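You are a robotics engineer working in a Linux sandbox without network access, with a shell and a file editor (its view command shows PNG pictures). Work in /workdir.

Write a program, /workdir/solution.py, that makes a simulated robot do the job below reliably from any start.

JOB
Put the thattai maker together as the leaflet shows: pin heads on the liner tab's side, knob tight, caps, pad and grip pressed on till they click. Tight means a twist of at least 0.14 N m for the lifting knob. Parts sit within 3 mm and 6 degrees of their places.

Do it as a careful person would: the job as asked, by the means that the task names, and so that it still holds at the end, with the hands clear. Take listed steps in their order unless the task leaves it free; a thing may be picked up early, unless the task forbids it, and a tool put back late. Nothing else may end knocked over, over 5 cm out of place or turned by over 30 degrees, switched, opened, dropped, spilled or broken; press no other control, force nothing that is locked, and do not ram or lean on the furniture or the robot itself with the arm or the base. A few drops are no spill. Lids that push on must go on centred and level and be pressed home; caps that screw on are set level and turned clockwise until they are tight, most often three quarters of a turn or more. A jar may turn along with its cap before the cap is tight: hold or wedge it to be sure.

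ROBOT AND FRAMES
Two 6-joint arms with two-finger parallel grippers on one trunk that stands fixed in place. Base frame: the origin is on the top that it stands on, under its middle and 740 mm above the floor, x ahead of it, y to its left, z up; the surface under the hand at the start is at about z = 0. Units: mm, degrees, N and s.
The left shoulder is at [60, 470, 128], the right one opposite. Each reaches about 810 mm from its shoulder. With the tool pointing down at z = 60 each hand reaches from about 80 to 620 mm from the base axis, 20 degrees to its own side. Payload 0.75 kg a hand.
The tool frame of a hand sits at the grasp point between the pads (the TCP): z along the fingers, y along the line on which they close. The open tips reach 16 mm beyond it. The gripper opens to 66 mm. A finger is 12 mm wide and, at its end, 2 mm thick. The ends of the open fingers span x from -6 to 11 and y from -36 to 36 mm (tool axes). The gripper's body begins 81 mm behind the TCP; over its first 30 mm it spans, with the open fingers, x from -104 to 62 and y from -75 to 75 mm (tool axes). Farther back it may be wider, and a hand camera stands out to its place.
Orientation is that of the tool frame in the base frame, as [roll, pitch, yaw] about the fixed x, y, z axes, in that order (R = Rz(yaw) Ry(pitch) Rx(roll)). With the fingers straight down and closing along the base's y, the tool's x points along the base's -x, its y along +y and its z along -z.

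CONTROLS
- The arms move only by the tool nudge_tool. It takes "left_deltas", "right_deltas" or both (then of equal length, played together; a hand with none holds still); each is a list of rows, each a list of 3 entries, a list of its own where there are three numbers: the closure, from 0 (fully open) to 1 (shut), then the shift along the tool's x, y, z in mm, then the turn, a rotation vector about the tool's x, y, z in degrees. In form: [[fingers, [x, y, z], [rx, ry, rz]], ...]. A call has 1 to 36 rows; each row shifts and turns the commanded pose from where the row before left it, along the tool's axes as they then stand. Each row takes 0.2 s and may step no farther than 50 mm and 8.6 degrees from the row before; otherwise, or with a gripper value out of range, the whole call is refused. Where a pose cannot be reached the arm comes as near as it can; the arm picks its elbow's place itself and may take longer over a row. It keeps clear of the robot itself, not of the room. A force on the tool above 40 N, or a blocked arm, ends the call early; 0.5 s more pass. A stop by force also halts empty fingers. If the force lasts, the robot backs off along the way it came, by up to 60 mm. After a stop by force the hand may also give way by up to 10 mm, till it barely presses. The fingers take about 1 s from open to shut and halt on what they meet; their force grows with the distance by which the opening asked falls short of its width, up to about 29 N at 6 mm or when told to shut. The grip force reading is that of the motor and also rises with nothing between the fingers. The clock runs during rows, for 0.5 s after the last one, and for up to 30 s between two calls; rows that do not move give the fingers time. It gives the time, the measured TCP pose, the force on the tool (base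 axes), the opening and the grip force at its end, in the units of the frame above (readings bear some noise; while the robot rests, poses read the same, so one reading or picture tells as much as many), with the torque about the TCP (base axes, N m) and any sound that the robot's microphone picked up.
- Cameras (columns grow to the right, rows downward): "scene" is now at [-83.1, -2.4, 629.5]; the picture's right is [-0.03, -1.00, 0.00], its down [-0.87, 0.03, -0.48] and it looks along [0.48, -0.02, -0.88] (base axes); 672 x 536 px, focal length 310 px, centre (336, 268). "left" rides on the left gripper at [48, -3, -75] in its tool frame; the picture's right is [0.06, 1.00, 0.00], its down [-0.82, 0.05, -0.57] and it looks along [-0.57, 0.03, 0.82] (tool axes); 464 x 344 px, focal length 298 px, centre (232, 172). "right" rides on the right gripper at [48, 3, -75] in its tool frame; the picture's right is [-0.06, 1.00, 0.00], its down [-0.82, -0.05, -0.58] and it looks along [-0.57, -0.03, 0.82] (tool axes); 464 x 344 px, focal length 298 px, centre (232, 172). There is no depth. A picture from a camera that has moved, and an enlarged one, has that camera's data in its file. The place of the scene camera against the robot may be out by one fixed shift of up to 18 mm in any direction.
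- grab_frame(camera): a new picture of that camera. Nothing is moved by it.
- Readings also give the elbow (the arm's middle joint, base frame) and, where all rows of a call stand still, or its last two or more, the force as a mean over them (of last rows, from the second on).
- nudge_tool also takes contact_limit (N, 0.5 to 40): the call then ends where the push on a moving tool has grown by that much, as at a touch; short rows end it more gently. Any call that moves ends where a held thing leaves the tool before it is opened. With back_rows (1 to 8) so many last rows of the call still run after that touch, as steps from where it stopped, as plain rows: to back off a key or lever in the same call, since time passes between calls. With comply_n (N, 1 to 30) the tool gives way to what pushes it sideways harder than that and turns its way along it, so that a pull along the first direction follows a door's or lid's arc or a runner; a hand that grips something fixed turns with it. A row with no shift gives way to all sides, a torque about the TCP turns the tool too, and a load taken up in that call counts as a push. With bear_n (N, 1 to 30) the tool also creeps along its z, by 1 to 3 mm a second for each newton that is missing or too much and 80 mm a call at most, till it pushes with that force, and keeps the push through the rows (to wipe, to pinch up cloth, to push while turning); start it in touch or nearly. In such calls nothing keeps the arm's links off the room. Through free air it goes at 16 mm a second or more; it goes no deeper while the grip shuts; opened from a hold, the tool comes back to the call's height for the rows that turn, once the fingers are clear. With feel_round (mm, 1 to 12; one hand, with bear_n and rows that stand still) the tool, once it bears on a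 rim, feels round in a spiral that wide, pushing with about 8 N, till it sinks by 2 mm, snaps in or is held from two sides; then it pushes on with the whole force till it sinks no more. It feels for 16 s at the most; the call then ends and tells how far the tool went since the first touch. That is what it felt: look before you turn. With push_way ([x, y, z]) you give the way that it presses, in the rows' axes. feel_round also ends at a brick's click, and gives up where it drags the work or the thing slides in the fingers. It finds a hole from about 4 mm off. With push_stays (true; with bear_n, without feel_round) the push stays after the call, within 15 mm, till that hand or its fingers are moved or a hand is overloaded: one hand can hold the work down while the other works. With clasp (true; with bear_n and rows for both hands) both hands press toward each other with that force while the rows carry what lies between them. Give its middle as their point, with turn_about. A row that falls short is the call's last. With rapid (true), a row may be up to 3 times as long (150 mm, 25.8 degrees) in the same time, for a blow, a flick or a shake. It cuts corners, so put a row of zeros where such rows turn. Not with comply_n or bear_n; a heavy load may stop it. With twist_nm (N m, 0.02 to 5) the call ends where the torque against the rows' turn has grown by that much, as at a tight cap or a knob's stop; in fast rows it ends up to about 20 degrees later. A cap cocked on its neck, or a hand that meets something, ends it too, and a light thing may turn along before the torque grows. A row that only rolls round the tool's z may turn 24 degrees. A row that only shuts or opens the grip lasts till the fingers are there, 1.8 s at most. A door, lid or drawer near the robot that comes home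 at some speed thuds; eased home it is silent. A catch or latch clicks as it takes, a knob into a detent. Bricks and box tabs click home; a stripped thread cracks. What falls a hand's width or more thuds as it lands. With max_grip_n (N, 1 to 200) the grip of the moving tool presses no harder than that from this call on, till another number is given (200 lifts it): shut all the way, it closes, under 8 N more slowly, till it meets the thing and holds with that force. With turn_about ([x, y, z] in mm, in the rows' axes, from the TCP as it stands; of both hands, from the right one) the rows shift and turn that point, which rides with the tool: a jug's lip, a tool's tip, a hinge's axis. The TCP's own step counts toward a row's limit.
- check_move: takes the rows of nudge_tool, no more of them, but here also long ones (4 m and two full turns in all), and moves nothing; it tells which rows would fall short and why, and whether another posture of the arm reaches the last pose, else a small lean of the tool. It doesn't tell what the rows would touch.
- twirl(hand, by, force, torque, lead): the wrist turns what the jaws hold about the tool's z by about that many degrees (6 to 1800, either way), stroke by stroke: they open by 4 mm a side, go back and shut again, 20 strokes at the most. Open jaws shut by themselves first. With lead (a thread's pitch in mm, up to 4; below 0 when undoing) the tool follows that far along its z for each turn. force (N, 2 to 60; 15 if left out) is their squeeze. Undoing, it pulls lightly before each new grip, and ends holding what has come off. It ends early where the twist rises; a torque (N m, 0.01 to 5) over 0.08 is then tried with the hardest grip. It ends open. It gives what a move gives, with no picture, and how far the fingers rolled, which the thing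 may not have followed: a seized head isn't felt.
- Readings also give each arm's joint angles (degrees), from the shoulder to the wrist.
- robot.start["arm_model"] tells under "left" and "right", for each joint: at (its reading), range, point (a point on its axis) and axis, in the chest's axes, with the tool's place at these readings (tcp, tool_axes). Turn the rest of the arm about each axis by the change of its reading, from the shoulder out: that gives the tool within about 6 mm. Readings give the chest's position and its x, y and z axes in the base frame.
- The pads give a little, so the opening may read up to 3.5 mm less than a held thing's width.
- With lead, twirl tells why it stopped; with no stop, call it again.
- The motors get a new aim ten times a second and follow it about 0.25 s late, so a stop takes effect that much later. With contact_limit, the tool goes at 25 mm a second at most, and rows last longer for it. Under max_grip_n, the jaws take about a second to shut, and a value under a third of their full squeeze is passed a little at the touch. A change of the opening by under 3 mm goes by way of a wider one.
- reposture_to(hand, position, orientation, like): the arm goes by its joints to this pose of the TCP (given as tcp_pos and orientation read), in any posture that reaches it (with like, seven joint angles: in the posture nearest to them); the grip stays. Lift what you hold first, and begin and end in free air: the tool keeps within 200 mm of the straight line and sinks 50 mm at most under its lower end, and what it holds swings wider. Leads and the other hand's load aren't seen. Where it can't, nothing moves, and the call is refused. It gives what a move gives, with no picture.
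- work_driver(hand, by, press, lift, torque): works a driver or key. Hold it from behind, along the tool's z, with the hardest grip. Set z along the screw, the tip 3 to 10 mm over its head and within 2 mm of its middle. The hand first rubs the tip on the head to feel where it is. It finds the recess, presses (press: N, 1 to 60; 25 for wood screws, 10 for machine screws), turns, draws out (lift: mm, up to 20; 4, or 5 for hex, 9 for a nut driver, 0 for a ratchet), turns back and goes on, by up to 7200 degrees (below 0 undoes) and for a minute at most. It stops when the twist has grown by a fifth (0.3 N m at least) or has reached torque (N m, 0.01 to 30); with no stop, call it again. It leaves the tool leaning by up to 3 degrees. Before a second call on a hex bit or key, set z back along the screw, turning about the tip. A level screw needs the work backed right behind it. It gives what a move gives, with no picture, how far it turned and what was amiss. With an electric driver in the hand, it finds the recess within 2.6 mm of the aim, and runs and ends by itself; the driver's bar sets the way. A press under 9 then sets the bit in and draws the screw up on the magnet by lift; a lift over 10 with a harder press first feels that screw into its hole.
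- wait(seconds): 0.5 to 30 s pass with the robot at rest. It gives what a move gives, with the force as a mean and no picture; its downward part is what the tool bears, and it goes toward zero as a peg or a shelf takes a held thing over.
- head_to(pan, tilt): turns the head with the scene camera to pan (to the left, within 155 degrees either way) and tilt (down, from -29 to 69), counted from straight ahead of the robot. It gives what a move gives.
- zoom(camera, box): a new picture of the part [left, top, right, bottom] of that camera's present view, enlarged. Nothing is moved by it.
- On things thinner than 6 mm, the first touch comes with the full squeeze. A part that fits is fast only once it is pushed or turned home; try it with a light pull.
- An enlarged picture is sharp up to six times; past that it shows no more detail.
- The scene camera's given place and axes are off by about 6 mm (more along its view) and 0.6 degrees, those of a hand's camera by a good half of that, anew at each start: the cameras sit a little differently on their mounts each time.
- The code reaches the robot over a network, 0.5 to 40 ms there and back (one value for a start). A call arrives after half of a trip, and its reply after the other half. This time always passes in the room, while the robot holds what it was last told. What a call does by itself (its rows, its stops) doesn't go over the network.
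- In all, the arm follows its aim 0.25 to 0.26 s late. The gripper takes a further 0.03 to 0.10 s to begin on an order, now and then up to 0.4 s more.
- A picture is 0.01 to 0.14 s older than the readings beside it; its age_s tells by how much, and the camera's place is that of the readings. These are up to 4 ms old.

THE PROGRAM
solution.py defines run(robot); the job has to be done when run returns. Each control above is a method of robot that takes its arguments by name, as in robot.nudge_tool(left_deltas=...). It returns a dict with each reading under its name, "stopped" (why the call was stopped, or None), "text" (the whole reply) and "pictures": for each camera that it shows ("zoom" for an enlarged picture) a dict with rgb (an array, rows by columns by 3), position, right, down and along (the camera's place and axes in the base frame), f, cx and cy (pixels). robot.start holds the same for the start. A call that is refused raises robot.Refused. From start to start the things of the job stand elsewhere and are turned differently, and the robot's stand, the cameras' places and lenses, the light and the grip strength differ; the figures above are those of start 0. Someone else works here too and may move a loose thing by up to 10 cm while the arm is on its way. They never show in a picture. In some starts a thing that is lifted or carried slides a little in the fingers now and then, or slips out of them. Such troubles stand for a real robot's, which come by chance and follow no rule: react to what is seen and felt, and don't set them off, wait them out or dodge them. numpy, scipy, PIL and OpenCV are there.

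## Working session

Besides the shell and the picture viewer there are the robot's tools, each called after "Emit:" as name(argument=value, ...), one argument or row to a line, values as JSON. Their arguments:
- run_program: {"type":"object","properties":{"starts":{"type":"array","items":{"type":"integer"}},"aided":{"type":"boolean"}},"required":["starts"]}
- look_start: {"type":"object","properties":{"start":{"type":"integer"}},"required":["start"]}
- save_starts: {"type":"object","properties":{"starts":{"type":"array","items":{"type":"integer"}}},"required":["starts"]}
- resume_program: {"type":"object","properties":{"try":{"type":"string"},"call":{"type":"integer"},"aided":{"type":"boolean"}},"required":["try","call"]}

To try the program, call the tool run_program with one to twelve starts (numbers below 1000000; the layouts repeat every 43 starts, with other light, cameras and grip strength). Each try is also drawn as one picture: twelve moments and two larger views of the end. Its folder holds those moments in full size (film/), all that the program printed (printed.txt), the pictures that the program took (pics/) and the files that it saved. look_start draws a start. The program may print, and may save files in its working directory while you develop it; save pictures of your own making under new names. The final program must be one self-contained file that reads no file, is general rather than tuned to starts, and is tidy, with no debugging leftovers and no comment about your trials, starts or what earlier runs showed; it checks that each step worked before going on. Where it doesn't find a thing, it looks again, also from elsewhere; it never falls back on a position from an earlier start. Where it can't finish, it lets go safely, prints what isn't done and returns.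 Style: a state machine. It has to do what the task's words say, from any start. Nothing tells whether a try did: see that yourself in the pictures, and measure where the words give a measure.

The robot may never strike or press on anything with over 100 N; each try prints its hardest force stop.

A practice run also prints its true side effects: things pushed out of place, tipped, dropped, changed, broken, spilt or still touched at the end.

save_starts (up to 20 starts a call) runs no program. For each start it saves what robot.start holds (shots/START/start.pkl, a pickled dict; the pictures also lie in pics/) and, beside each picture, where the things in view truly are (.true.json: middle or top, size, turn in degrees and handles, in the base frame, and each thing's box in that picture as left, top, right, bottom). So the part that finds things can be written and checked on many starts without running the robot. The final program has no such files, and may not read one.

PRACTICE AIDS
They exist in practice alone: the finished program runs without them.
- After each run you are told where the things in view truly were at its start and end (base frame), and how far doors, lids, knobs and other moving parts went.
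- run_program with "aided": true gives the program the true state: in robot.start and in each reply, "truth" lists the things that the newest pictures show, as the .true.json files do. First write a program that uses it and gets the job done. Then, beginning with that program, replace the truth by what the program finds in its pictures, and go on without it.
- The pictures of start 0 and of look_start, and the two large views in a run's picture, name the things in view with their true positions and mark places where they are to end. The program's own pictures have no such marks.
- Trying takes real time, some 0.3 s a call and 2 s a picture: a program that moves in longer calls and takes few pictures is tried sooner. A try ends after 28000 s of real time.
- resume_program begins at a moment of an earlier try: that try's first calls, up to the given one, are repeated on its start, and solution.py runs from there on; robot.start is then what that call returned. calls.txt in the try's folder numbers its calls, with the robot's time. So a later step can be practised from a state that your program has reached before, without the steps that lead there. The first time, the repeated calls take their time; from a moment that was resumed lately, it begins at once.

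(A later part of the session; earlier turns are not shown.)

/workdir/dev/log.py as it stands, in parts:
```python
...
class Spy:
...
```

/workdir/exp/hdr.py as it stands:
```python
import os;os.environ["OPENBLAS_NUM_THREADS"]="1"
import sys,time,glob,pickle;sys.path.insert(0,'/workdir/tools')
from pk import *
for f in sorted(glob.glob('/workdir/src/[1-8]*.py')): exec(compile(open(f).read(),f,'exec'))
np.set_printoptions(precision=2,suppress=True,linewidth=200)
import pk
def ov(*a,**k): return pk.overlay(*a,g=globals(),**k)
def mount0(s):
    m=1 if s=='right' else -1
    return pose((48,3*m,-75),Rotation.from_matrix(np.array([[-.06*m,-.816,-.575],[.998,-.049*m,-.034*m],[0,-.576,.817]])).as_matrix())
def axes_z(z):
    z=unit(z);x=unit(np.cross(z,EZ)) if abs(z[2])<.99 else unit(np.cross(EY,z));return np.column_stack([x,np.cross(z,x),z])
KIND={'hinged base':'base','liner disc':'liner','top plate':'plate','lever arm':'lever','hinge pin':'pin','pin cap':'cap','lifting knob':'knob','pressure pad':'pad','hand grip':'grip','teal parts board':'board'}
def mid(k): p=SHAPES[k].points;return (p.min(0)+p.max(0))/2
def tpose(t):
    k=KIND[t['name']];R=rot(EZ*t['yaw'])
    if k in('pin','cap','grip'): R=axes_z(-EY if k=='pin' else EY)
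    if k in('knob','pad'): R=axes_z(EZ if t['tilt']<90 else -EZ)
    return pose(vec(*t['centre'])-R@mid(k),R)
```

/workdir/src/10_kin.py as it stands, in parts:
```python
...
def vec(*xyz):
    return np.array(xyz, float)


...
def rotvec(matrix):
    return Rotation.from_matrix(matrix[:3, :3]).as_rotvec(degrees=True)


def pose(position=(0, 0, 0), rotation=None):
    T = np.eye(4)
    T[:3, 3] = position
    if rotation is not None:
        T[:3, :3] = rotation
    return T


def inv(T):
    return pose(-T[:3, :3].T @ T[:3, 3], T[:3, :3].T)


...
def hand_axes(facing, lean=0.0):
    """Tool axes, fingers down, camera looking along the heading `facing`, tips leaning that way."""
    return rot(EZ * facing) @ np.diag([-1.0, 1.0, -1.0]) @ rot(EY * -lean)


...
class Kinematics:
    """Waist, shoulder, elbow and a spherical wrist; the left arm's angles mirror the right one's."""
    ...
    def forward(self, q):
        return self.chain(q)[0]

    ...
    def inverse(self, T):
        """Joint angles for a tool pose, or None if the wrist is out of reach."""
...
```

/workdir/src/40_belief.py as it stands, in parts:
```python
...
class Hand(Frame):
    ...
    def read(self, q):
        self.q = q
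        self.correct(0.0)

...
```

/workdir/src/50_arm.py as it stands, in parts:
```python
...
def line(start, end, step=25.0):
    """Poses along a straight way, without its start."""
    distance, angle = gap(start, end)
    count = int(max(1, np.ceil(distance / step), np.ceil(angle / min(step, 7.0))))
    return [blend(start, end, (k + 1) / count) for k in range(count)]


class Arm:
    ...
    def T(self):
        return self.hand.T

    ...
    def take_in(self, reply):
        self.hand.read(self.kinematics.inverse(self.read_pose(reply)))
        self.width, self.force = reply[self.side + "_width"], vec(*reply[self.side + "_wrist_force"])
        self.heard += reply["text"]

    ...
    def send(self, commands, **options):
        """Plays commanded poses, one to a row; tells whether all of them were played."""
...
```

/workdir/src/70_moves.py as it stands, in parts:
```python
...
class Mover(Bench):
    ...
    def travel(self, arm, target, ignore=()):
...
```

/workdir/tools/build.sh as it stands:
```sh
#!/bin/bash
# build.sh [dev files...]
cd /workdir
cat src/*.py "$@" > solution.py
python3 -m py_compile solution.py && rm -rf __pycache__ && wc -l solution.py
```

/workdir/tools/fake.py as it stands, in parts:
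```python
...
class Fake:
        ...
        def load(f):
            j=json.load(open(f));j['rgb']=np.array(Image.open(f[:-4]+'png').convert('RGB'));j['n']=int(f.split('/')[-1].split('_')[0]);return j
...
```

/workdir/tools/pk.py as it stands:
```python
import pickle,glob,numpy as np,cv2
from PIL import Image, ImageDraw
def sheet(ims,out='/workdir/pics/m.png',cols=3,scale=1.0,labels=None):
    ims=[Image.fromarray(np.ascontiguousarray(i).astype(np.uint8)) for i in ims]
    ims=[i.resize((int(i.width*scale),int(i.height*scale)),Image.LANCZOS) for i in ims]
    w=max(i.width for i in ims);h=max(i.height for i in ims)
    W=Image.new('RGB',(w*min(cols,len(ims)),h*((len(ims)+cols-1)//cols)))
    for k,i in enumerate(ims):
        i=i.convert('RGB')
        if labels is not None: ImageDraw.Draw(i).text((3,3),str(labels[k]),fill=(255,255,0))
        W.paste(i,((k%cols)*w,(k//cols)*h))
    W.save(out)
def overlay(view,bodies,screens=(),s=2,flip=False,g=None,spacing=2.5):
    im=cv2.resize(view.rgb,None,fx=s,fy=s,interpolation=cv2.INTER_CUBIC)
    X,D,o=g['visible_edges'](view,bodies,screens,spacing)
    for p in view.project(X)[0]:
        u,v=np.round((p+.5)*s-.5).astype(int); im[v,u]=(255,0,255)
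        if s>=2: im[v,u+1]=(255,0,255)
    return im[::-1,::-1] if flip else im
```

Emit:
run_program(
  starts=[27],
  aided=true,
)

```text
start 27: the program ran to its end; ended at 96 s after 62 calls; force stops 0; side effects: none; picture: runs/013_start27/film.png
truly, at the start (base frame, mm): hinged base middle [310.0, -42.0, 47.0], turned -90.0 degrees; liner disc middle [370.0, -307.0, 24.0], turned -90.0 degrees; top plate middle [362.0, 214.0, 23.0], turned -90.0 degrees; lever arm middle [240.0, -282.0, 32.0], turned 180.0 degrees; hinge pin middle [170.0, -232.0, 32.0], turned 89.0 degrees; hinge pin middle [170.0, -342.0, 32.0], turned 89.0 degrees; pressure pad middle [364.0, 90.0, 19.0], turned -112.0 degrees; lifting knob middle [83.0, 228.0, 14.0], turned -90.0 degrees; hand grip middle [172.0, 195.0, 34.0], turned -90.0 degrees; pin cap middle [217.0, 78.0, 32.0], turned -90.0 degrees; pin cap middle [162.0, 78.0, 32.0], turned -90.0 degrees; teal parts board middle [291.0, -41.0, 16.0], turned -90.0 degrees; thattai maker leaflet middle [603.0, 65.0, 133.0], turned -85.0 degrees
truly, at the end (base frame, mm): hinged base middle [310.0, -42.0, 47.0], turned -90.0 degrees; liner disc middle [370.0, -307.0, 24.0], turned -90.0 degrees; top plate middle [362.0, 214.0, 23.0], turned -90.0 degrees; lever arm middle [240.0, -282.0, 32.0], turned 180.0 degrees; hinge pin middle [170.0, -232.0, 32.0], turned 89.0 degrees; hinge pin middle [170.0, -342.0, 32.0], turned 89.0 degrees; pressure pad middle [364.0, 90.0, 19.0], turned -112.0 degrees; lifting knob middle [83.0, 228.0, 14.0], turned -90.0 degrees; hand grip middle [172.0, 195.0, 34.0], turned -90.0 degrees; pin cap middle [217.0, 78.0, 32.0], turned -90.0 degrees; pin cap middle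 [162.0, 78.0, 32.0], turned -90.0 degrees; teal parts board middle [291.0, -41.0, 16.0], turned -90.0 degrees; thattai maker leaflet middle [603.0, 65.0, 133.0], turned -85.0 degrees; checked cloth middle [599.0, -399.0, 16.0], its own corners [[633.0, -364.0, 1.0], [575.0, -300.0, 3.0], [542.0, -469.0, 7.0], [697.0, -483.0, 1.0]], 29% lying open
```

```bash
cd /workdir && grep -v ' obs ' runs/013_start27/log.txt | cut -c1-170
```

```text
[1 6s]    mv l 23  [329.  420.  249.8] err [-1.  -0.  -0.2] dq [-0.32 -0.13  0.16  0.49  0.06 -0.29] F [-0.8  0.7 -2.4] w 65.9 
[3 15s]    mv r 33  [ 328.2 -450.7  248.9] err [-1.8 -0.7 -1.1] dq [-0.7  -0.48  0.65  0.79 -0.35 -0.76] F [-2.4 -0.5 -2.6] w 65.9 
[18 16s] []
[20 32s]    mv r 17  [ 287.5 -201.2  167.2] err [ 1.38  0.32 -2.8 ] dq [ 0.28  0.67 -0.26 -0.74  0.15  0.52] F [-1.7 -0.8 -2.7] w 65.9 
[22 37s]    mv r 15  [ 246.5 -180.2  169.9] err [ 0.19  1.   -0.06] dq [-0.05  0.23 -0.24  0.21  0.11 -0.13] F [2.6 3.9 1.3] w 65.9 
[24 45s]    mv r 29  [ 346.2 -221.7  171.7] err [0.23 0.35 1.64] dq [ 0.03 -0.08 -0.22 -0.03  0.14 -0.2 ] F [2.9 3.3 1.3] w 65.9 
[26 52s]    mv r 19  [ 329.7 -449.8  249.1] err [-0.29  0.27 -0.85] dq [-0.22 -0.03  0.2   0.36 -0.11 -0.25] F [ 1.7 -0.8  0.7] w 65.9 
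[27 58s]    mv r 23  [376.1 -97.8  80.4] err [-2.31 -1.29 -1.71] dq [ 0.32 -0.15  0.42 -0.76 -0.05  0.83] F [ 0.  -0.2 -1.9] w 65.9 
[29 60s]    mv r 1  [377.8 -95.7  81.5] err [-0.62  0.84 -0.51] dq [ 0.06  0.12 -0.07  0.2   0.05 -0.1 ] F [-0.1  0.5 -0.3] w 65.9 
[30 60s]       true-read [ 0.32 -0.34  0.37 -0.05  0.28  0.08] true-target [-0.32  0.49 -0.17]
[31 62s]    mv r 1  [378.  -97.1  81.6] err [-0.57  0.34 -0.96] dq [ 0.01  0.17 -0.06  0.17  0.13 -0.03] F [ 1.5  1.2 -0.3] w 65.9 
[32 62s]       true-read [ 0.3  -0.29 -0.02 -0.07  0.2   0.05] true-target [-0.28  0.03 -1.03]
[33 63s]    mv r 1  [379.4 -97.6  81. ] err [ 0.08 -0.69 -1.17] dq [-0.13  0.12  0.05  0.16  0.07 -0.27] F [-2.5 -1.3 -1.5] w 65.9 
[34 63s]       true-read [ 0.06 -0.2   0.12 -0.06  0.12  0.08] true-target [ 0.14 -0.93 -1.09]
[35 65s]    mv r 1  [378.5 -98.2  80.3] err [ 0.08 -0.85 -1.89] dq [-0.09  0.16  0.11  0.03 -0.03 -0.28] F [ 1.1  1.6 -1.8] w 65.9 
[36 65s]       true-read [ 0.46 -0.16  0.19 -0.03  0.14  0.08] true-target [ 0.54 -1.02 -1.72]
[37 67s]    mv r 1  [377.1 -97.   80.9] err [ 0.43  0.43 -0.33] dq [ 0.    0.16 -0.19 -0.02  0.08 -0.09] F [-1.1 -0.8 -1.8] w 65.9 
[38 67s]       true-read [ 0.03 -0.28 -0.15 -0.06  0.02  0.11] true-target [ 0.45  0.15 -0.49]
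[39 69s]    mv r 1  [375.5 -98.3  81.7] err [0.45 0.27 1.05] dq [-0.11 -0.14  0.09  0.34 -0.2  -0.15] F [ 1.6 -0.4 -0.9] w 65.9 
[40 69s]       true-read [-0.1  -0.09  0.26 -0.06  0.02  0.03] true-target [0.32 0.17 1.29]
[41 70s]    mv r 1  [375.7 -97.7  81.1] err [-0.2  -0.97  0.66] dq [-0.08 -0.16  0.11 -0.    0.13 -0.18] F [-2.  -2.1 -0.8] w 65.9 
[42 70s]       true-read [ 0.03  0.02 -0.01 -0.06  0.05  0.05] true-target [-0.15 -0.96  0.65]
[43 72s]    mv r 1  [376.7 -95.8  79.9] err [ 0.46  1.14 -0.56] dq [ 0.07  0.26 -0.31 -0.03  0.07 -0.02] F [ 1.  -0.4 -2.6] w 65.9 
[44 72s]       true-read [ 0.04 -0.39  0.1  -0.01  0.02  0.07] true-target [ 0.49  0.76 -0.47]
[45 74s]    mv r 1  [375.8 -96.2  79.5] err [-0.83  0.7  -0.65] dq [ 0.09  0.05  0.08  0.15 -0.1  -0.07] F [-0.3  1.2 -2.1] w 65.9 
[46 74s]       true-read [ 0.18 -0.22  0.16 -0.04  0.09  0.03] true-target [-0.67  0.48 -0.5 ]
[47 76s]    mv r 1  [376.1 -97.4  80.3] err [-0.18 -0.28 -0.05] dq [ 0.07  0.01 -0.07 -0.29  0.16  0.05] F [ 2.9  2.7 -1.2] w 65.9 
[48 76s]       true-read [-0.01 -0.28 -0.22 -0.01  0.05  0.09] true-target [-0.16 -0.56 -0.25]
[49 78s]    mv r 1  [371.5 -97.9  80.6] err [0.15 0.26 1.07] dq [-0.   -0.15  0.05  0.07 -0.12  0.02] F [ 0.1  0.2 -1.2] w 65.9 
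[50 78s]       true-read [-0.08 -0.16 -0.1   0.05 -0.02  0.1 ] true-target [0.07 0.11 0.99]
[51 79s]    mv r 1  [375.2 -96.9  82.3] err [-0.2  -0.35  0.13] dq [-0.02 -0.05  0.04 -0.01  0.06 -0.12] F [ 0.6  0.8 -0.3] w 65.9 
[52 79s]       true-read [ 0.47 -1.06  1.59 -0.19  0.54  0.02] true-target [ 0.3  -1.41  1.72]
[53 81s]    mv r 1  [373.  -97.2  85.5] err [ 0.83 -0.01 -0.43] dq [-0.1   0.26 -0.33  0.02  0.33 -0.09] F [3.9 3.3 0.3] w 65.9 
[54 81s]       true-read [ 0.09 -0.37  0.31 -0.08  0.1   0.03] true-target [ 0.93 -0.41 -0.16]
[55 83s]    mv r 2  [ 382.9 -107.    99.5] err [-1.42  0.29  1.24] dq [ 0.21 -0.37  0.32 -0.13 -0.25  0.35] F [ 1.6  0.5 -0.4] w 65.9 
[56 83s]       true-read [ 0.41 -0.28  0.24 -0.03  0.24  0.16] true-target [-1.01  0.05  1.54]
[57 85s]    mv r 3  [400.7 -98.4 100.8] err [-0.67 -0.93 -0.74] dq [ 0.04 -0.15  0.34 -0.19 -0.18  0.07] F [-2.8 -3.2 -2.3] w 65.9 
[58 85s]       true-read [ 0.91 -0.84  1.46 -0.22  0.58  0.12] true-target [ 0.28 -1.75  0.76]
[60 91s]       true-read [ 1.22 -0.81  1.52 -0.27  0.57  0.13] true-target [ 0.89 -1.33  1.91]
[62 96s]       true-read [ 1.04 -0.89  1.53 -0.22  0.54  0.09] true-target [ 1.   -1.11  2.31]
```

```bash
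cd /workdir && cat > dev/t3.py <<'E'
def run(robot):
    robot=Spy(robot);J=Mover(robot)
    a=J.right;K=a.kinematics;D=[]
    J.travel(a,pose((370,-100,150),hand_axes(90,20)))
    q0=K.inverse(a.command);rng=np.random.default_rng(0)
    _t=a.take_in
    def ti(r): _t(r);a.r=r
    a.take_in=ti
    def rec(tag,n): D.append(dict(tag=tag,n=n,c=K.inverse(a.command),q=a.hand.q,j=a.r['right_joint angles'],t=a.r['clock'],F=a.force,p=a.r['right_tcp_pos'],o=a.r['right_orientation'],C=a.command))
    def go(q,tag,n=1): a.send([K.forward(q)]*n);rec(tag,n)
    s=vec(1,1,-1,1,1,1)
    go(q0+2*s,'up')
    for k in range(6): a.take_in(robot.wait(seconds=.5));rec('wait',0)
    go(q0-2*s,'down')
    for k in range(6): go(q0-2*s,'zero')
    go(q0,'up')
    for k in range(14): go(q0+s*.03*(k+1),'tiny')
    for k in range(20): go(q0+s*(.42-.1*(k+1)),'rev')
    for k in range(160): go(q0+rng.normal(size=6)*(a.SLACK+.15)*1.3,'rnd',[1,3][k%2])
    pickle.dump(D,open('D.pkl','wb'))
E
tools/build.sh dev/log.py dev/t3.py
```

```text
1188 solution.py
```

Emit:
run_program(
  starts=[27],
  aided=true,
)

```text
start 27: the program ran to its end; ended at 194 s after 210 calls; force stops 0; side effects: none; picture: runs/014_start27/film.png
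truly, at the start (base frame, mm): hinged base middle [310.0, -42.0, 47.0], turned -90.0 degrees; liner disc middle [370.0, -307.0, 24.0], turned -90.0 degrees; top plate middle [362.0, 214.0, 23.0], turned -90.0 degrees; lever arm middle [240.0, -282.0, 32.0], turned 180.0 degrees; hinge pin middle [170.0, -232.0, 32.0], turned 89.0 degrees; hinge pin middle [170.0, -342.0, 32.0], turned 89.0 degrees; pressure pad middle [364.0, 90.0, 19.0], turned -112.0 degrees; lifting knob middle [83.0, 228.0, 14.0], turned -90.0 degrees; hand grip middle [172.0, 195.0, 34.0], turned -90.0 degrees; pin cap middle [217.0, 78.0, 32.0], turned -90.0 degrees; pin cap middle [162.0, 78.0, 32.0], turned -90.0 degrees; teal parts board middle [291.0, -41.0, 16.0], turned -90.0 degrees; thattai maker leaflet middle [603.0, 65.0, 133.0], turned -85.0 degrees
truly, at the end (base frame, mm): hinged base middle [310.0, -42.0, 47.0], turned -90.0 degrees; liner disc middle [370.0, -307.0, 24.0], turned -90.0 degrees; top plate middle [362.0, 214.0, 23.0], turned -90.0 degrees; lever arm middle [240.0, -282.0, 32.0], turned 180.0 degrees; hinge pin middle [170.0, -232.0, 32.0], turned 89.0 degrees; hinge pin middle [170.0, -342.0, 32.0], turned 89.0 degrees; pressure pad middle [364.0, 90.0, 19.0], turned -112.0 degrees; lifting knob middle [83.0, 228.0, 14.0], turned -90.0 degrees; hand grip middle [172.0, 195.0, 34.0], turned -90.0 degrees; pin cap middle [217.0, 78.0, 32.0], turned -90.0 degrees; pin cap middle [162.0, 78.0, 32.0], turned -90.0 degrees; teal parts board middle [291.0, -41.0, 16.0], turned -90.0 degrees; thattai maker leaflet middle [603.0, 65.0, 133.0], turned -85.0 degrees; checked cloth middle [599.0, -399.0, 16.0], its own corners [[633.0, -364.0, 1.0], [575.0, -300.0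, 3.0], [542.0, -469.0, 7.0], [697.0, -483.0, 1.0]], 29% lying open
```

```bash
cd /workdir && cat > /tmp/a.py <<'E'
exec(open('/workdir/exp/hdr.py').read())
D=pickle.load(open('runs/014_start27/D.pkl','rb'));q0=D[14]['c']
for d in D[:49]: print(d['tag'],d['t'],round((d['c']-q0)[0],2),d['q']-q0,d['p'])
E
python3 /tmp/a.py
```

```text
up 6.6 2.0 [ 2.03  1.47 -1.64  1.88  1.8   1.82] [353.4, -83.4, 147.8]
wait 7.6 2.0 [ 2.05  1.58 -1.77  1.99  1.93  1.89] [353.1, -82.9, 147.6]
wait 8.6 2.0 [ 2.05  1.57 -1.75  1.99  1.92  1.9 ] [353.0, -82.9, 147.6]
wait 9.6 2.0 [ 2.03  1.55 -1.72  2.08  1.85  1.82] [353.1, -82.8, 147.7]
wait 10.6 2.0 [ 2.02  1.56 -1.74  2.08  1.86  1.82] [353.2, -82.8, 147.7]
wait 11.7 2.0 [ 2.02  1.59 -1.79  2.08  1.89  1.82] [353.3, -82.7, 147.8]
wait 12.7 2.0 [ 2.02  1.6  -1.81  2.08  1.89  1.84] [353.3, -82.6, 147.8]
down 13.6 -2.0 [-2.16 -1.01  1.38 -1.52 -1.29 -2.21] [385.4, -117.3, 150.0]
zero 14.3 -2.0 [-2.18 -1.01  1.37 -1.49 -1.26 -2.34] [385.4, -117.4, 150.0]
zero 15.1 -2.0 [-2.18 -1.01  1.36 -1.49 -1.24 -2.34] [385.4, -117.4, 150.1]
zero 15.8 -2.0 [-2.18 -1.04  1.4  -1.49 -1.25 -2.34] [385.3, -117.5, 150.1]
zero 16.5 -2.0 [-2.18 -1.04  1.39 -1.49 -1.24 -2.34] [385.3, -117.5, 150.2]
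zero 17.2 -2.0 [-2.18 -1.04  1.39 -1.49 -1.24 -2.34] [385.3, -117.5, 150.2]
zero 18.0 -2.0 [-2.19 -1.06  1.39 -1.49 -1.22 -2.35] [385.3, -117.6, 150.3]
up 18.7 0.0 [-0.06 -0.6   0.48 -0.17 -0.21 -0.33] [369.6, -101.9, 152.2]
tiny 19.4 0.03 [-0.06 -0.34  0.03  0.06  0.25 -0.29] [369.4, -100.9, 152.5]
tiny 20.1 0.06 [-0.03 -0.36  0.05 -0.01  0.17 -0.23] [369.5, -100.8, 152.6]
tiny 20.9 0.09 [-0.03 -0.36  0.05 -0.01  0.17 -0.23] [369.5, -100.8, 152.6]
tiny 21.6 0.12 [-0.02 -0.35  0.03 -0.02  0.17 -0.22] [369.5, -100.7, 152.6]
tiny 22.3 0.15 [-0.05 -0.39  0.11  0.08  0.08 -0.3 ] [369.5, -100.7, 152.6]
tiny 23.1 0.18 [ 0.   -0.22 -0.01  0.06  0.15 -0.25] [369.4, -100.2, 151.8]
tiny 23.8 0.21 [ 0.15 -0.27  0.08  0.14  0.05 -0.25] [368.3, -99.3, 151.9]
tiny 24.5 0.24 [ 0.15 -0.27  0.09  0.14  0.03 -0.25] [368.3, -99.3, 151.8]
tiny 25.2 0.27 [ 0.13 -0.04 -0.    0.62  0.26 -0.31] [367.2, -98.4, 150.7]
tiny 26.0 0.3 [ 0.14 -0.01 -0.03  0.62  0.26 -0.32] [367.3, -98.3, 150.6]
tiny 26.7 0.33 [ 0.14 -0.   -0.06  0.61  0.28 -0.3 ] [367.3, -98.2, 150.7]
tiny 27.4 0.36 [ 0.14 -0.   -0.06  0.61  0.28 -0.3 ] [367.3, -98.2, 150.7]
tiny 28.1 0.39 [ 0.14  0.03 -0.09  0.61  0.27 -0.3 ] [367.4, -98.1, 150.6]
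tiny 28.9 0.42 [ 0.14  0.03 -0.09  0.61  0.27 -0.3 ] [367.4, -98.1, 150.6]
rev 29.6 0.32 [ 0.15  0.04 -0.11  0.61  0.28 -0.29] [367.4, -98.0, 150.6]
rev 30.3 0.22 [ 0.15  0.03 -0.08  0.56  0.22 -0.37] [367.6, -98.1, 150.6]
rev 31.1 0.12 [ 0.12  0.09 -0.18  0.19  0.31 -0.05] [368.6, -99.0, 150.2]
rev 31.8 0.02 [ 0.11  0.1  -0.19  0.15  0.26 -0.13] [368.9, -99.0, 150.2]
rev 32.5 -0.08 [-0.14  0.08 -0.18  0.14  0.26 -0.35] [370.5, -100.4, 150.3]
rev 33.2 -0.18 [-0.29  0.08 -0.13  0.13  0.21 -0.6 ] [371.5, -101.3, 150.1]
rev 34.0 -0.28 [-0.34  0.07  0.05  0.23 -0.04 -0.92] [371.7, -101.4, 149.3]
rev 34.7 -0.38 [-0.36  0.04  0.34  0.11 -0.29 -0.66] [371.8, -102.1, 148.0]
rev 35.4 -0.48 [-0.43  0.05  0.49 -0.1  -0.55 -0.87] [372.9, -102.9, 147.0]
rev 36.1 -0.58 [-0.69  0.06  0.49 -0.03 -0.49 -1.15] [374.3, -104.3, 146.9]
rev 36.9 -0.68 [-0.76  0.02  0.67 -0.28 -0.61 -1.23] [375.0, -105.6, 146.1]
rev 37.6 -0.78 [-0.88  0.01  0.68 -0.28 -0.61 -1.26] [375.7, -106.3, 146.1]
rev 38.5 -0.88 [-1.1  -0.03  0.69 -0.43 -0.6  -1.48] [377.3, -107.9, 146.2]
rev 39.2 -0.98 [-1.1  -0.03  0.69 -0.68 -0.73 -1.56] [378.1, -108.2, 146.1]
rev 40.0 -1.08 [-1.2  -0.02  0.8  -0.61 -0.96 -1.71] [378.9, -108.5, 145.6]
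rev 40.7 -1.18 [-1.3  -0.09  1.1  -0.72 -1.17 -1.53] [379.3, -109.8, 144.5]
rev 41.4 -1.28 [-1.44 -0.37  1.29 -0.83 -1.37 -1.78] [380.3, -111.1, 145.8]
rev 42.2 -1.38 [-1.53 -0.49  1.59 -0.83 -1.57 -2.  ] [380.4, -112.1, 145.2]
rev 42.9 -1.48 [-1.67 -0.49  1.51 -0.83 -1.49 -2.01] [381.3, -112.8, 145.6]
rev 43.6 -1.58 [-1.7  -0.56  1.46 -1.06 -1.63 -2.11] [382.5, -113.1, 146.4]
```

```bash
cd /workdir && cat > /tmp/a.py <<'E'
exec(open('/workdir/exp/hdr.py').read())
D=pickle.load(open('runs/014_start27/D.pkl','rb'));q0=D[14]['c'];K=Kinematics('right')
print(q0)
for d in D[12:34]: print(d['tag'],round((d['c']-q0)[0],2),np.delete(d['j'],2)-q0,d['o'],d['F'])
E=np.array([np.delete(d['j'],2)-d['q'] for d in D]);print(E.mean(0),E.std(0))
E=np.array([np.r_[K.forward(np.delete(d['j'],2))[:3,3]-d['p'],rotvec(inv(K.forward(np.delete(d['j'],2)))@K.forward(d['q']))] for d in D]);print(E.mean(0),E.std(0))
R=[d for d in D if d['tag']=='rnd']
im=np.full((2*400,3*520,3),255,np.uint8)
for j in range(6):
    ox,oy=(j%3)*520+260,(j//3)*400+200
    cv2.line(im,(ox-250,oy),(ox+250,oy),(0,0,0));cv2.line(im,(ox,oy-190),(ox,oy+190),(0,0,0))
    for k in(-1,-.5,.5,1): cv2.line(im,(ox-250,int(oy-k*160)),(ox+250,int(oy-k*160)),(200,200,200))
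    for a,b in zip(R,R[1:]):
        x=b['c'][j]-np.delete(a['j'],2)[j];y=b['c'][j]-np.delete(b['j'],2)[j]
        cv2.circle(im,(int(ox+np.clip(x*100,-250,250)),int(oy-y*160)),2,(255,0,0) if b['n']==1 else (0,0,255),-1)
Image.fromarray(im).save('pics/m.png')
E
python3 /tmp/a.py
```

```text
[ 44.22  15.84  86.21  15.75  64.57 -50.9 ]
zero -2.0 [-2.12 -1.04  1.49 -1.55 -1.37 -2.4 ] [-177.4, 19.4, -89.1] [5.7 4.3 0.6]
zero -2.0 [-2.12 -1.04  1.49 -1.55 -1.37 -2.4 ] [-177.4, 19.4, -89.1] [5.4 4.3 0.8]
up 0.0 [-0.02 -0.64  0.49 -0.25 -0.27 -0.3 ] [-179.5, 20.1, -89.6] [-6.4 -5.3 -2.8]
tiny 0.03 [-0.02 -0.34  0.09  0.05  0.23 -0.3 ] [-179.9, 20.1, -89.7] [-5.3 -5.2 -0.7]
tiny 0.06 [-0.02 -0.34  0.09  0.05  0.23 -0.3 ] [-179.8, 20.1, -89.7] [-5.1 -4.7 -1.2]
tiny 0.09 [-0.02 -0.34  0.09  0.05  0.23 -0.3 ] [-179.8, 20.1, -89.7] [-2.7 -4.4  0.4]
tiny 0.12 [-0.02 -0.34  0.09  0.05  0.23 -0.3 ] [-179.8, 20.1, -89.7] [-2.5 -2.8 -0.2]
tiny 0.15 [-0.02 -0.34  0.09  0.05  0.23 -0.3 ] [-179.8, 20.2, -89.7] [-2.4 -1.8  2.1]
tiny 0.18 [-0.02 -0.24  0.09  0.05  0.13 -0.3 ] [-179.9, 20.1, -89.7] [-2.9 -3.   1.3]
tiny 0.21 [ 0.18 -0.24  0.09  0.05  0.03 -0.3 ] [-179.9, 20.2, -89.6] [-1.5 -1.4  1.6]
tiny 0.24 [ 0.18 -0.24  0.09  0.05  0.03 -0.3 ] [-179.9, 20.2, -89.6] [-1.6 -2.5  0.7]
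tiny 0.27 [ 0.18 -0.04 -0.01  0.55  0.33 -0.3 ] [179.5, 20.3, -89.8] [-6.4 -5.4 -1.2]
tiny 0.3 [ 0.18 -0.04 -0.01  0.55  0.33 -0.3 ] [179.5, 20.3, -89.8] [-5.9 -5.2 -1.9]
tiny 0.33 [ 0.18 -0.04 -0.11  0.55  0.33 -0.3 ] [179.5, 20.3, -89.8] [-2.4 -3.   0.6]
tiny 0.36 [ 0.18  0.06 -0.11  0.55  0.33 -0.3 ] [179.5, 20.3, -89.8] [-2.4 -2.8  0.4]
tiny 0.39 [ 0.18  0.06 -0.11  0.55  0.33 -0.3 ] [179.5, 20.3, -89.8] [-1.6 -1.9 -0.4]
tiny 0.42 [ 0.18  0.06 -0.11  0.55  0.33 -0.3 ] [179.5, 20.3, -89.8] [-2.2 -1.8  1. ]
rev 0.32 [ 0.18  0.06 -0.11  0.55  0.33 -0.3 ] [179.5, 20.3, -89.8] [-3.4 -3.3 -0.4]
rev 0.22 [ 0.18  0.06 -0.11  0.55  0.33 -0.4 ] [179.6, 20.3, -89.7] [ 0.  -0.8  1.4]
rev 0.12 [ 0.18  0.06 -0.11  0.15  0.33  0.  ] [179.7, 20.0, -89.9] [-1.7 -2.2 -1.3]
rev 0.02 [ 0.08  0.06 -0.11  0.15  0.23 -0.2 ] [179.8, 20.0, -89.8] [0.5 1.  1.3]
rev -0.08 [-0.12  0.06 -0.11  0.15  0.23 -0.4 ] [179.9, 20.0, -89.8] [-1.6 -1.2 -0.6]
[ 0.02  0.01 -0.   -0.04  0.02 -0.02] [0.04 0.04 0.06 0.05 0.06 0.05]
[-0.07 -0.03 -0.15  0.01 -0.05  0.05] [0.27 0.24 0.32 0.05 0.05 0.05]
```

View /workdir/pics/m.png

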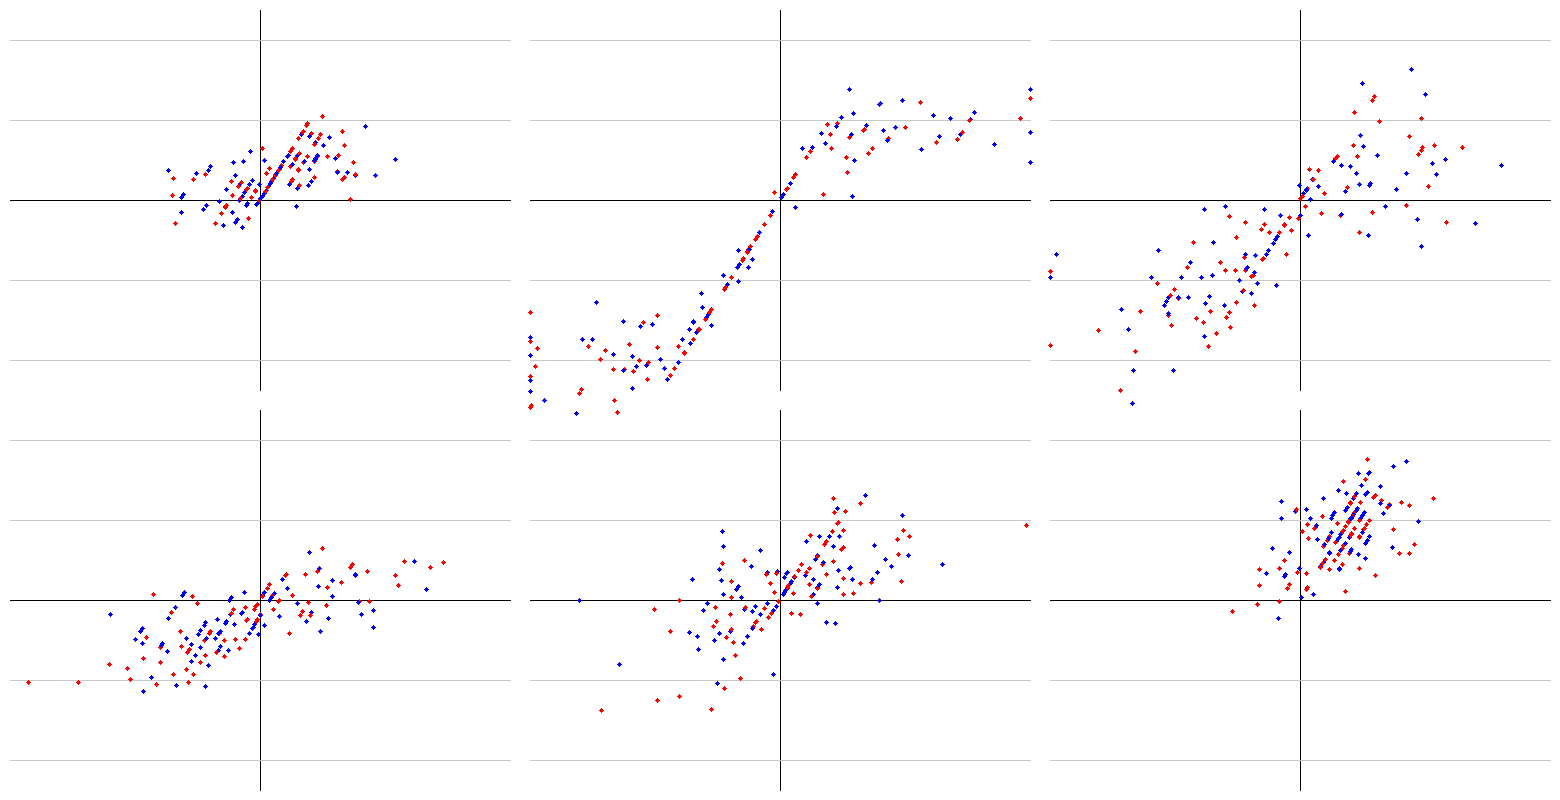

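```bash
cd /workdir && cat > dev/t3.py <<'E'
def run(robot):
    robot=Spy(robot);J=Mover(robot)
    a=J.right;K=a.kinematics;D=[]
    J.travel(a,pose((370,-100,150),hand_axes(90,20)))
    q0=K.inverse(a.command);rng=np.random.default_rng(0)
    _t=a.take_in
    def ti(r): _t(r);a.r=r
    a.take_in=ti
    def rec(tag,n): D.append(dict(tag=tag,n=n,c=K.inverse(a.command),q=a.hand.q,j=a.r['right_joint angles'],t=a.r['clock'],F=a.force,p=a.r['right_tcp_pos'],o=a.r['right_orientation'],C=a.command))
    def go(q,tag,n=1,hold=0,**k):
        c=K.inverse(a.command);a.send([K.forward(c+(q-c)*(i+1)/n) for i in range(n)]+[K.forward(q)]*hold,**k);rec(tag,n)
    s=vec(1,1,-1,1,1,1)
    for tag,n,hold,k in(('fast',1,2,{}),('slow',10,2,{}),('lim',3,2,dict(contact_limit=39))):
        for i in range(16): go(q0-2.5*s,'x');go(q0,tag,n,hold,**k)
    for e in(0,.0005,.01):
        go(q0-2.5*s,'x');go(q0,f'e{e}',5)
        for i in range(14): go(q0+s*e*(-1)**i,f'e{e}')
    go(q0-2.5*s,'x');go(q0,'x',5)
    for i in range(40): go(q0+s*.05*(i+1),'ramp')
    pickle.dump(D,open('D.pkl','wb'))
E
tools/build.sh dev/log.py dev/t3.py
```

```text
1188 solution.py
```

Emit:
run_program(
  starts=[27],
  aided=true,
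)

```text
start 27: the program ran to its end; ended at 211 s after 187 calls; force stops 0; side effects: none; picture: runs/015_start27/film.png
truly, at the start (base frame, mm): hinged base middle [310.0, -42.0, 47.0], turned -90.0 degrees; liner disc middle [370.0, -307.0, 24.0], turned -90.0 degrees; top plate middle [362.0, 214.0, 23.0], turned -90.0 degrees; lever arm middle [240.0, -282.0, 32.0], turned 180.0 degrees; hinge pin middle [170.0, -232.0, 32.0], turned 89.0 degrees; hinge pin middle [170.0, -342.0, 32.0], turned 89.0 degrees; pressure pad middle [364.0, 90.0, 19.0], turned -112.0 degrees; lifting knob middle [83.0, 228.0, 14.0], turned -90.0 degrees; hand grip middle [172.0, 195.0, 34.0], turned -90.0 degrees; pin cap middle [217.0, 78.0, 32.0], turned -90.0 degrees; pin cap middle [162.0, 78.0, 32.0], turned -90.0 degrees; teal parts board middle [291.0, -41.0, 16.0], turned -90.0 degrees; thattai maker leaflet middle [603.0, 65.0, 133.0], turned -85.0 degrees
truly, at the end (base frame, mm): hinged base middle [310.0, -42.0, 47.0], turned -90.0 degrees; liner disc middle [370.0, -307.0, 24.0], turned -90.0 degrees; top plate middle [362.0, 214.0, 23.0], turned -90.0 degrees; lever arm middle [240.0, -282.0, 32.0], turned 180.0 degrees; hinge pin middle [170.0, -232.0, 32.0], turned 89.0 degrees; hinge pin middle [170.0, -342.0, 32.0], turned 89.0 degrees; pressure pad middle [364.0, 90.0, 19.0], turned -112.0 degrees; lifting knob middle [83.0, 228.0, 14.0], turned -90.0 degrees; hand grip middle [172.0, 195.0, 34.0], turned -90.0 degrees; pin cap middle [217.0, 78.0, 32.0], turned -90.0 degrees; pin cap middle [162.0, 78.0, 32.0], turned -90.0 degrees; teal parts board middle [291.0, -41.0, 16.0], turned -90.0 degrees; thattai maker leaflet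 middle [603.0, 65.0, 133.0], turned -85.0 degrees; checked cloth middle [599.0, -399.0, 16.0], its own corners [[633.0, -364.0, 1.0], [575.0, -300.0, 3.0], [542.0, -469.0, 7.0], [697.0, -483.0, 1.0]], 29% lying open
```

```bash
cd /workdir && cat > /tmp/a.py <<'E'
exec(open('/workdir/exp/hdr.py').read())
D=pickle.load(open('runs/015_start27/D.pkl','rb'));K=Kinematics('right')
def cart(d): T=K.forward(d['q']);return np.r_[T[:3,3]-d['C'][:3,3],rotvec(T[:3,:3]@d['C'][:3,:3].T)]
for t in('fast','slow','lim','x'):
    E=np.array([d['q']-d['c'] for d in D if d['tag']==t]);C=np.array([cart(d) for d in D if d['tag']==t])
    print(t,E.mean(0),E.std(0),'cart',C.std(0),np.diff(C,axis=0).std(0)/2**.5)
R=[d for d in D if d['tag'][0] in'er']
im=np.full((900,1300,3),255,np.uint8)
for j in range(6):
    oy=75+150*j;cv2.line(im,(0,oy),(1300,oy),(200,200,200));cv2.line(im,(0,oy-50),(1300,oy-50),(230,230,230))
    for i,d in enumerate(R): cv2.circle(im,(20+15*i,int(oy-100*(d['q']-d['c'])[j])),3,{'e0':(255,0,0),'e0.0005':(0,150,0),'e0.01':(0,0,255),'ramp':(0,0,0)}[d['tag']],-1)
Image.fromarray(im).resize((866,600)).save('pics/m.png')
E
python3 /tmp/a.py
```

```text
fast [ 0.02 -0.49  0.26 -0.08  0.04 -0.24] [0.14 0.19 0.36 0.15 0.29 0.27] cart [0.81 0.93 0.79 0.12 0.15 0.16] [0.64 0.82 0.67 0.15 0.15 0.18]
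slow [-0.21 -0.62  0.69  0.16 -0.28 -0.4 ] [0.07 0.1  0.19 0.11 0.2  0.18] cart [0.56 0.45 0.41 0.1  0.11 0.12] [0.69 0.34 0.35 0.1  0.12 0.13]
lim [-0.22 -0.84  1.25  0.21 -0.52 -0.62] [0.12 0.16 0.25 0.1  0.18 0.21] cart [0.67 0.97 0.67 0.09 0.14 0.13] [0.51 0.7  0.36 0.09 0.14 0.12]
x [-0.21  0.85 -0.15  0.56  0.39 -0.24] [0.17 0.33 0.52 0.2  0.32 0.32] cart [1.03 1.45 1.53 0.14 0.22 0.13] [0.76 0.91 1.13 0.13 0.16 0.14]
```

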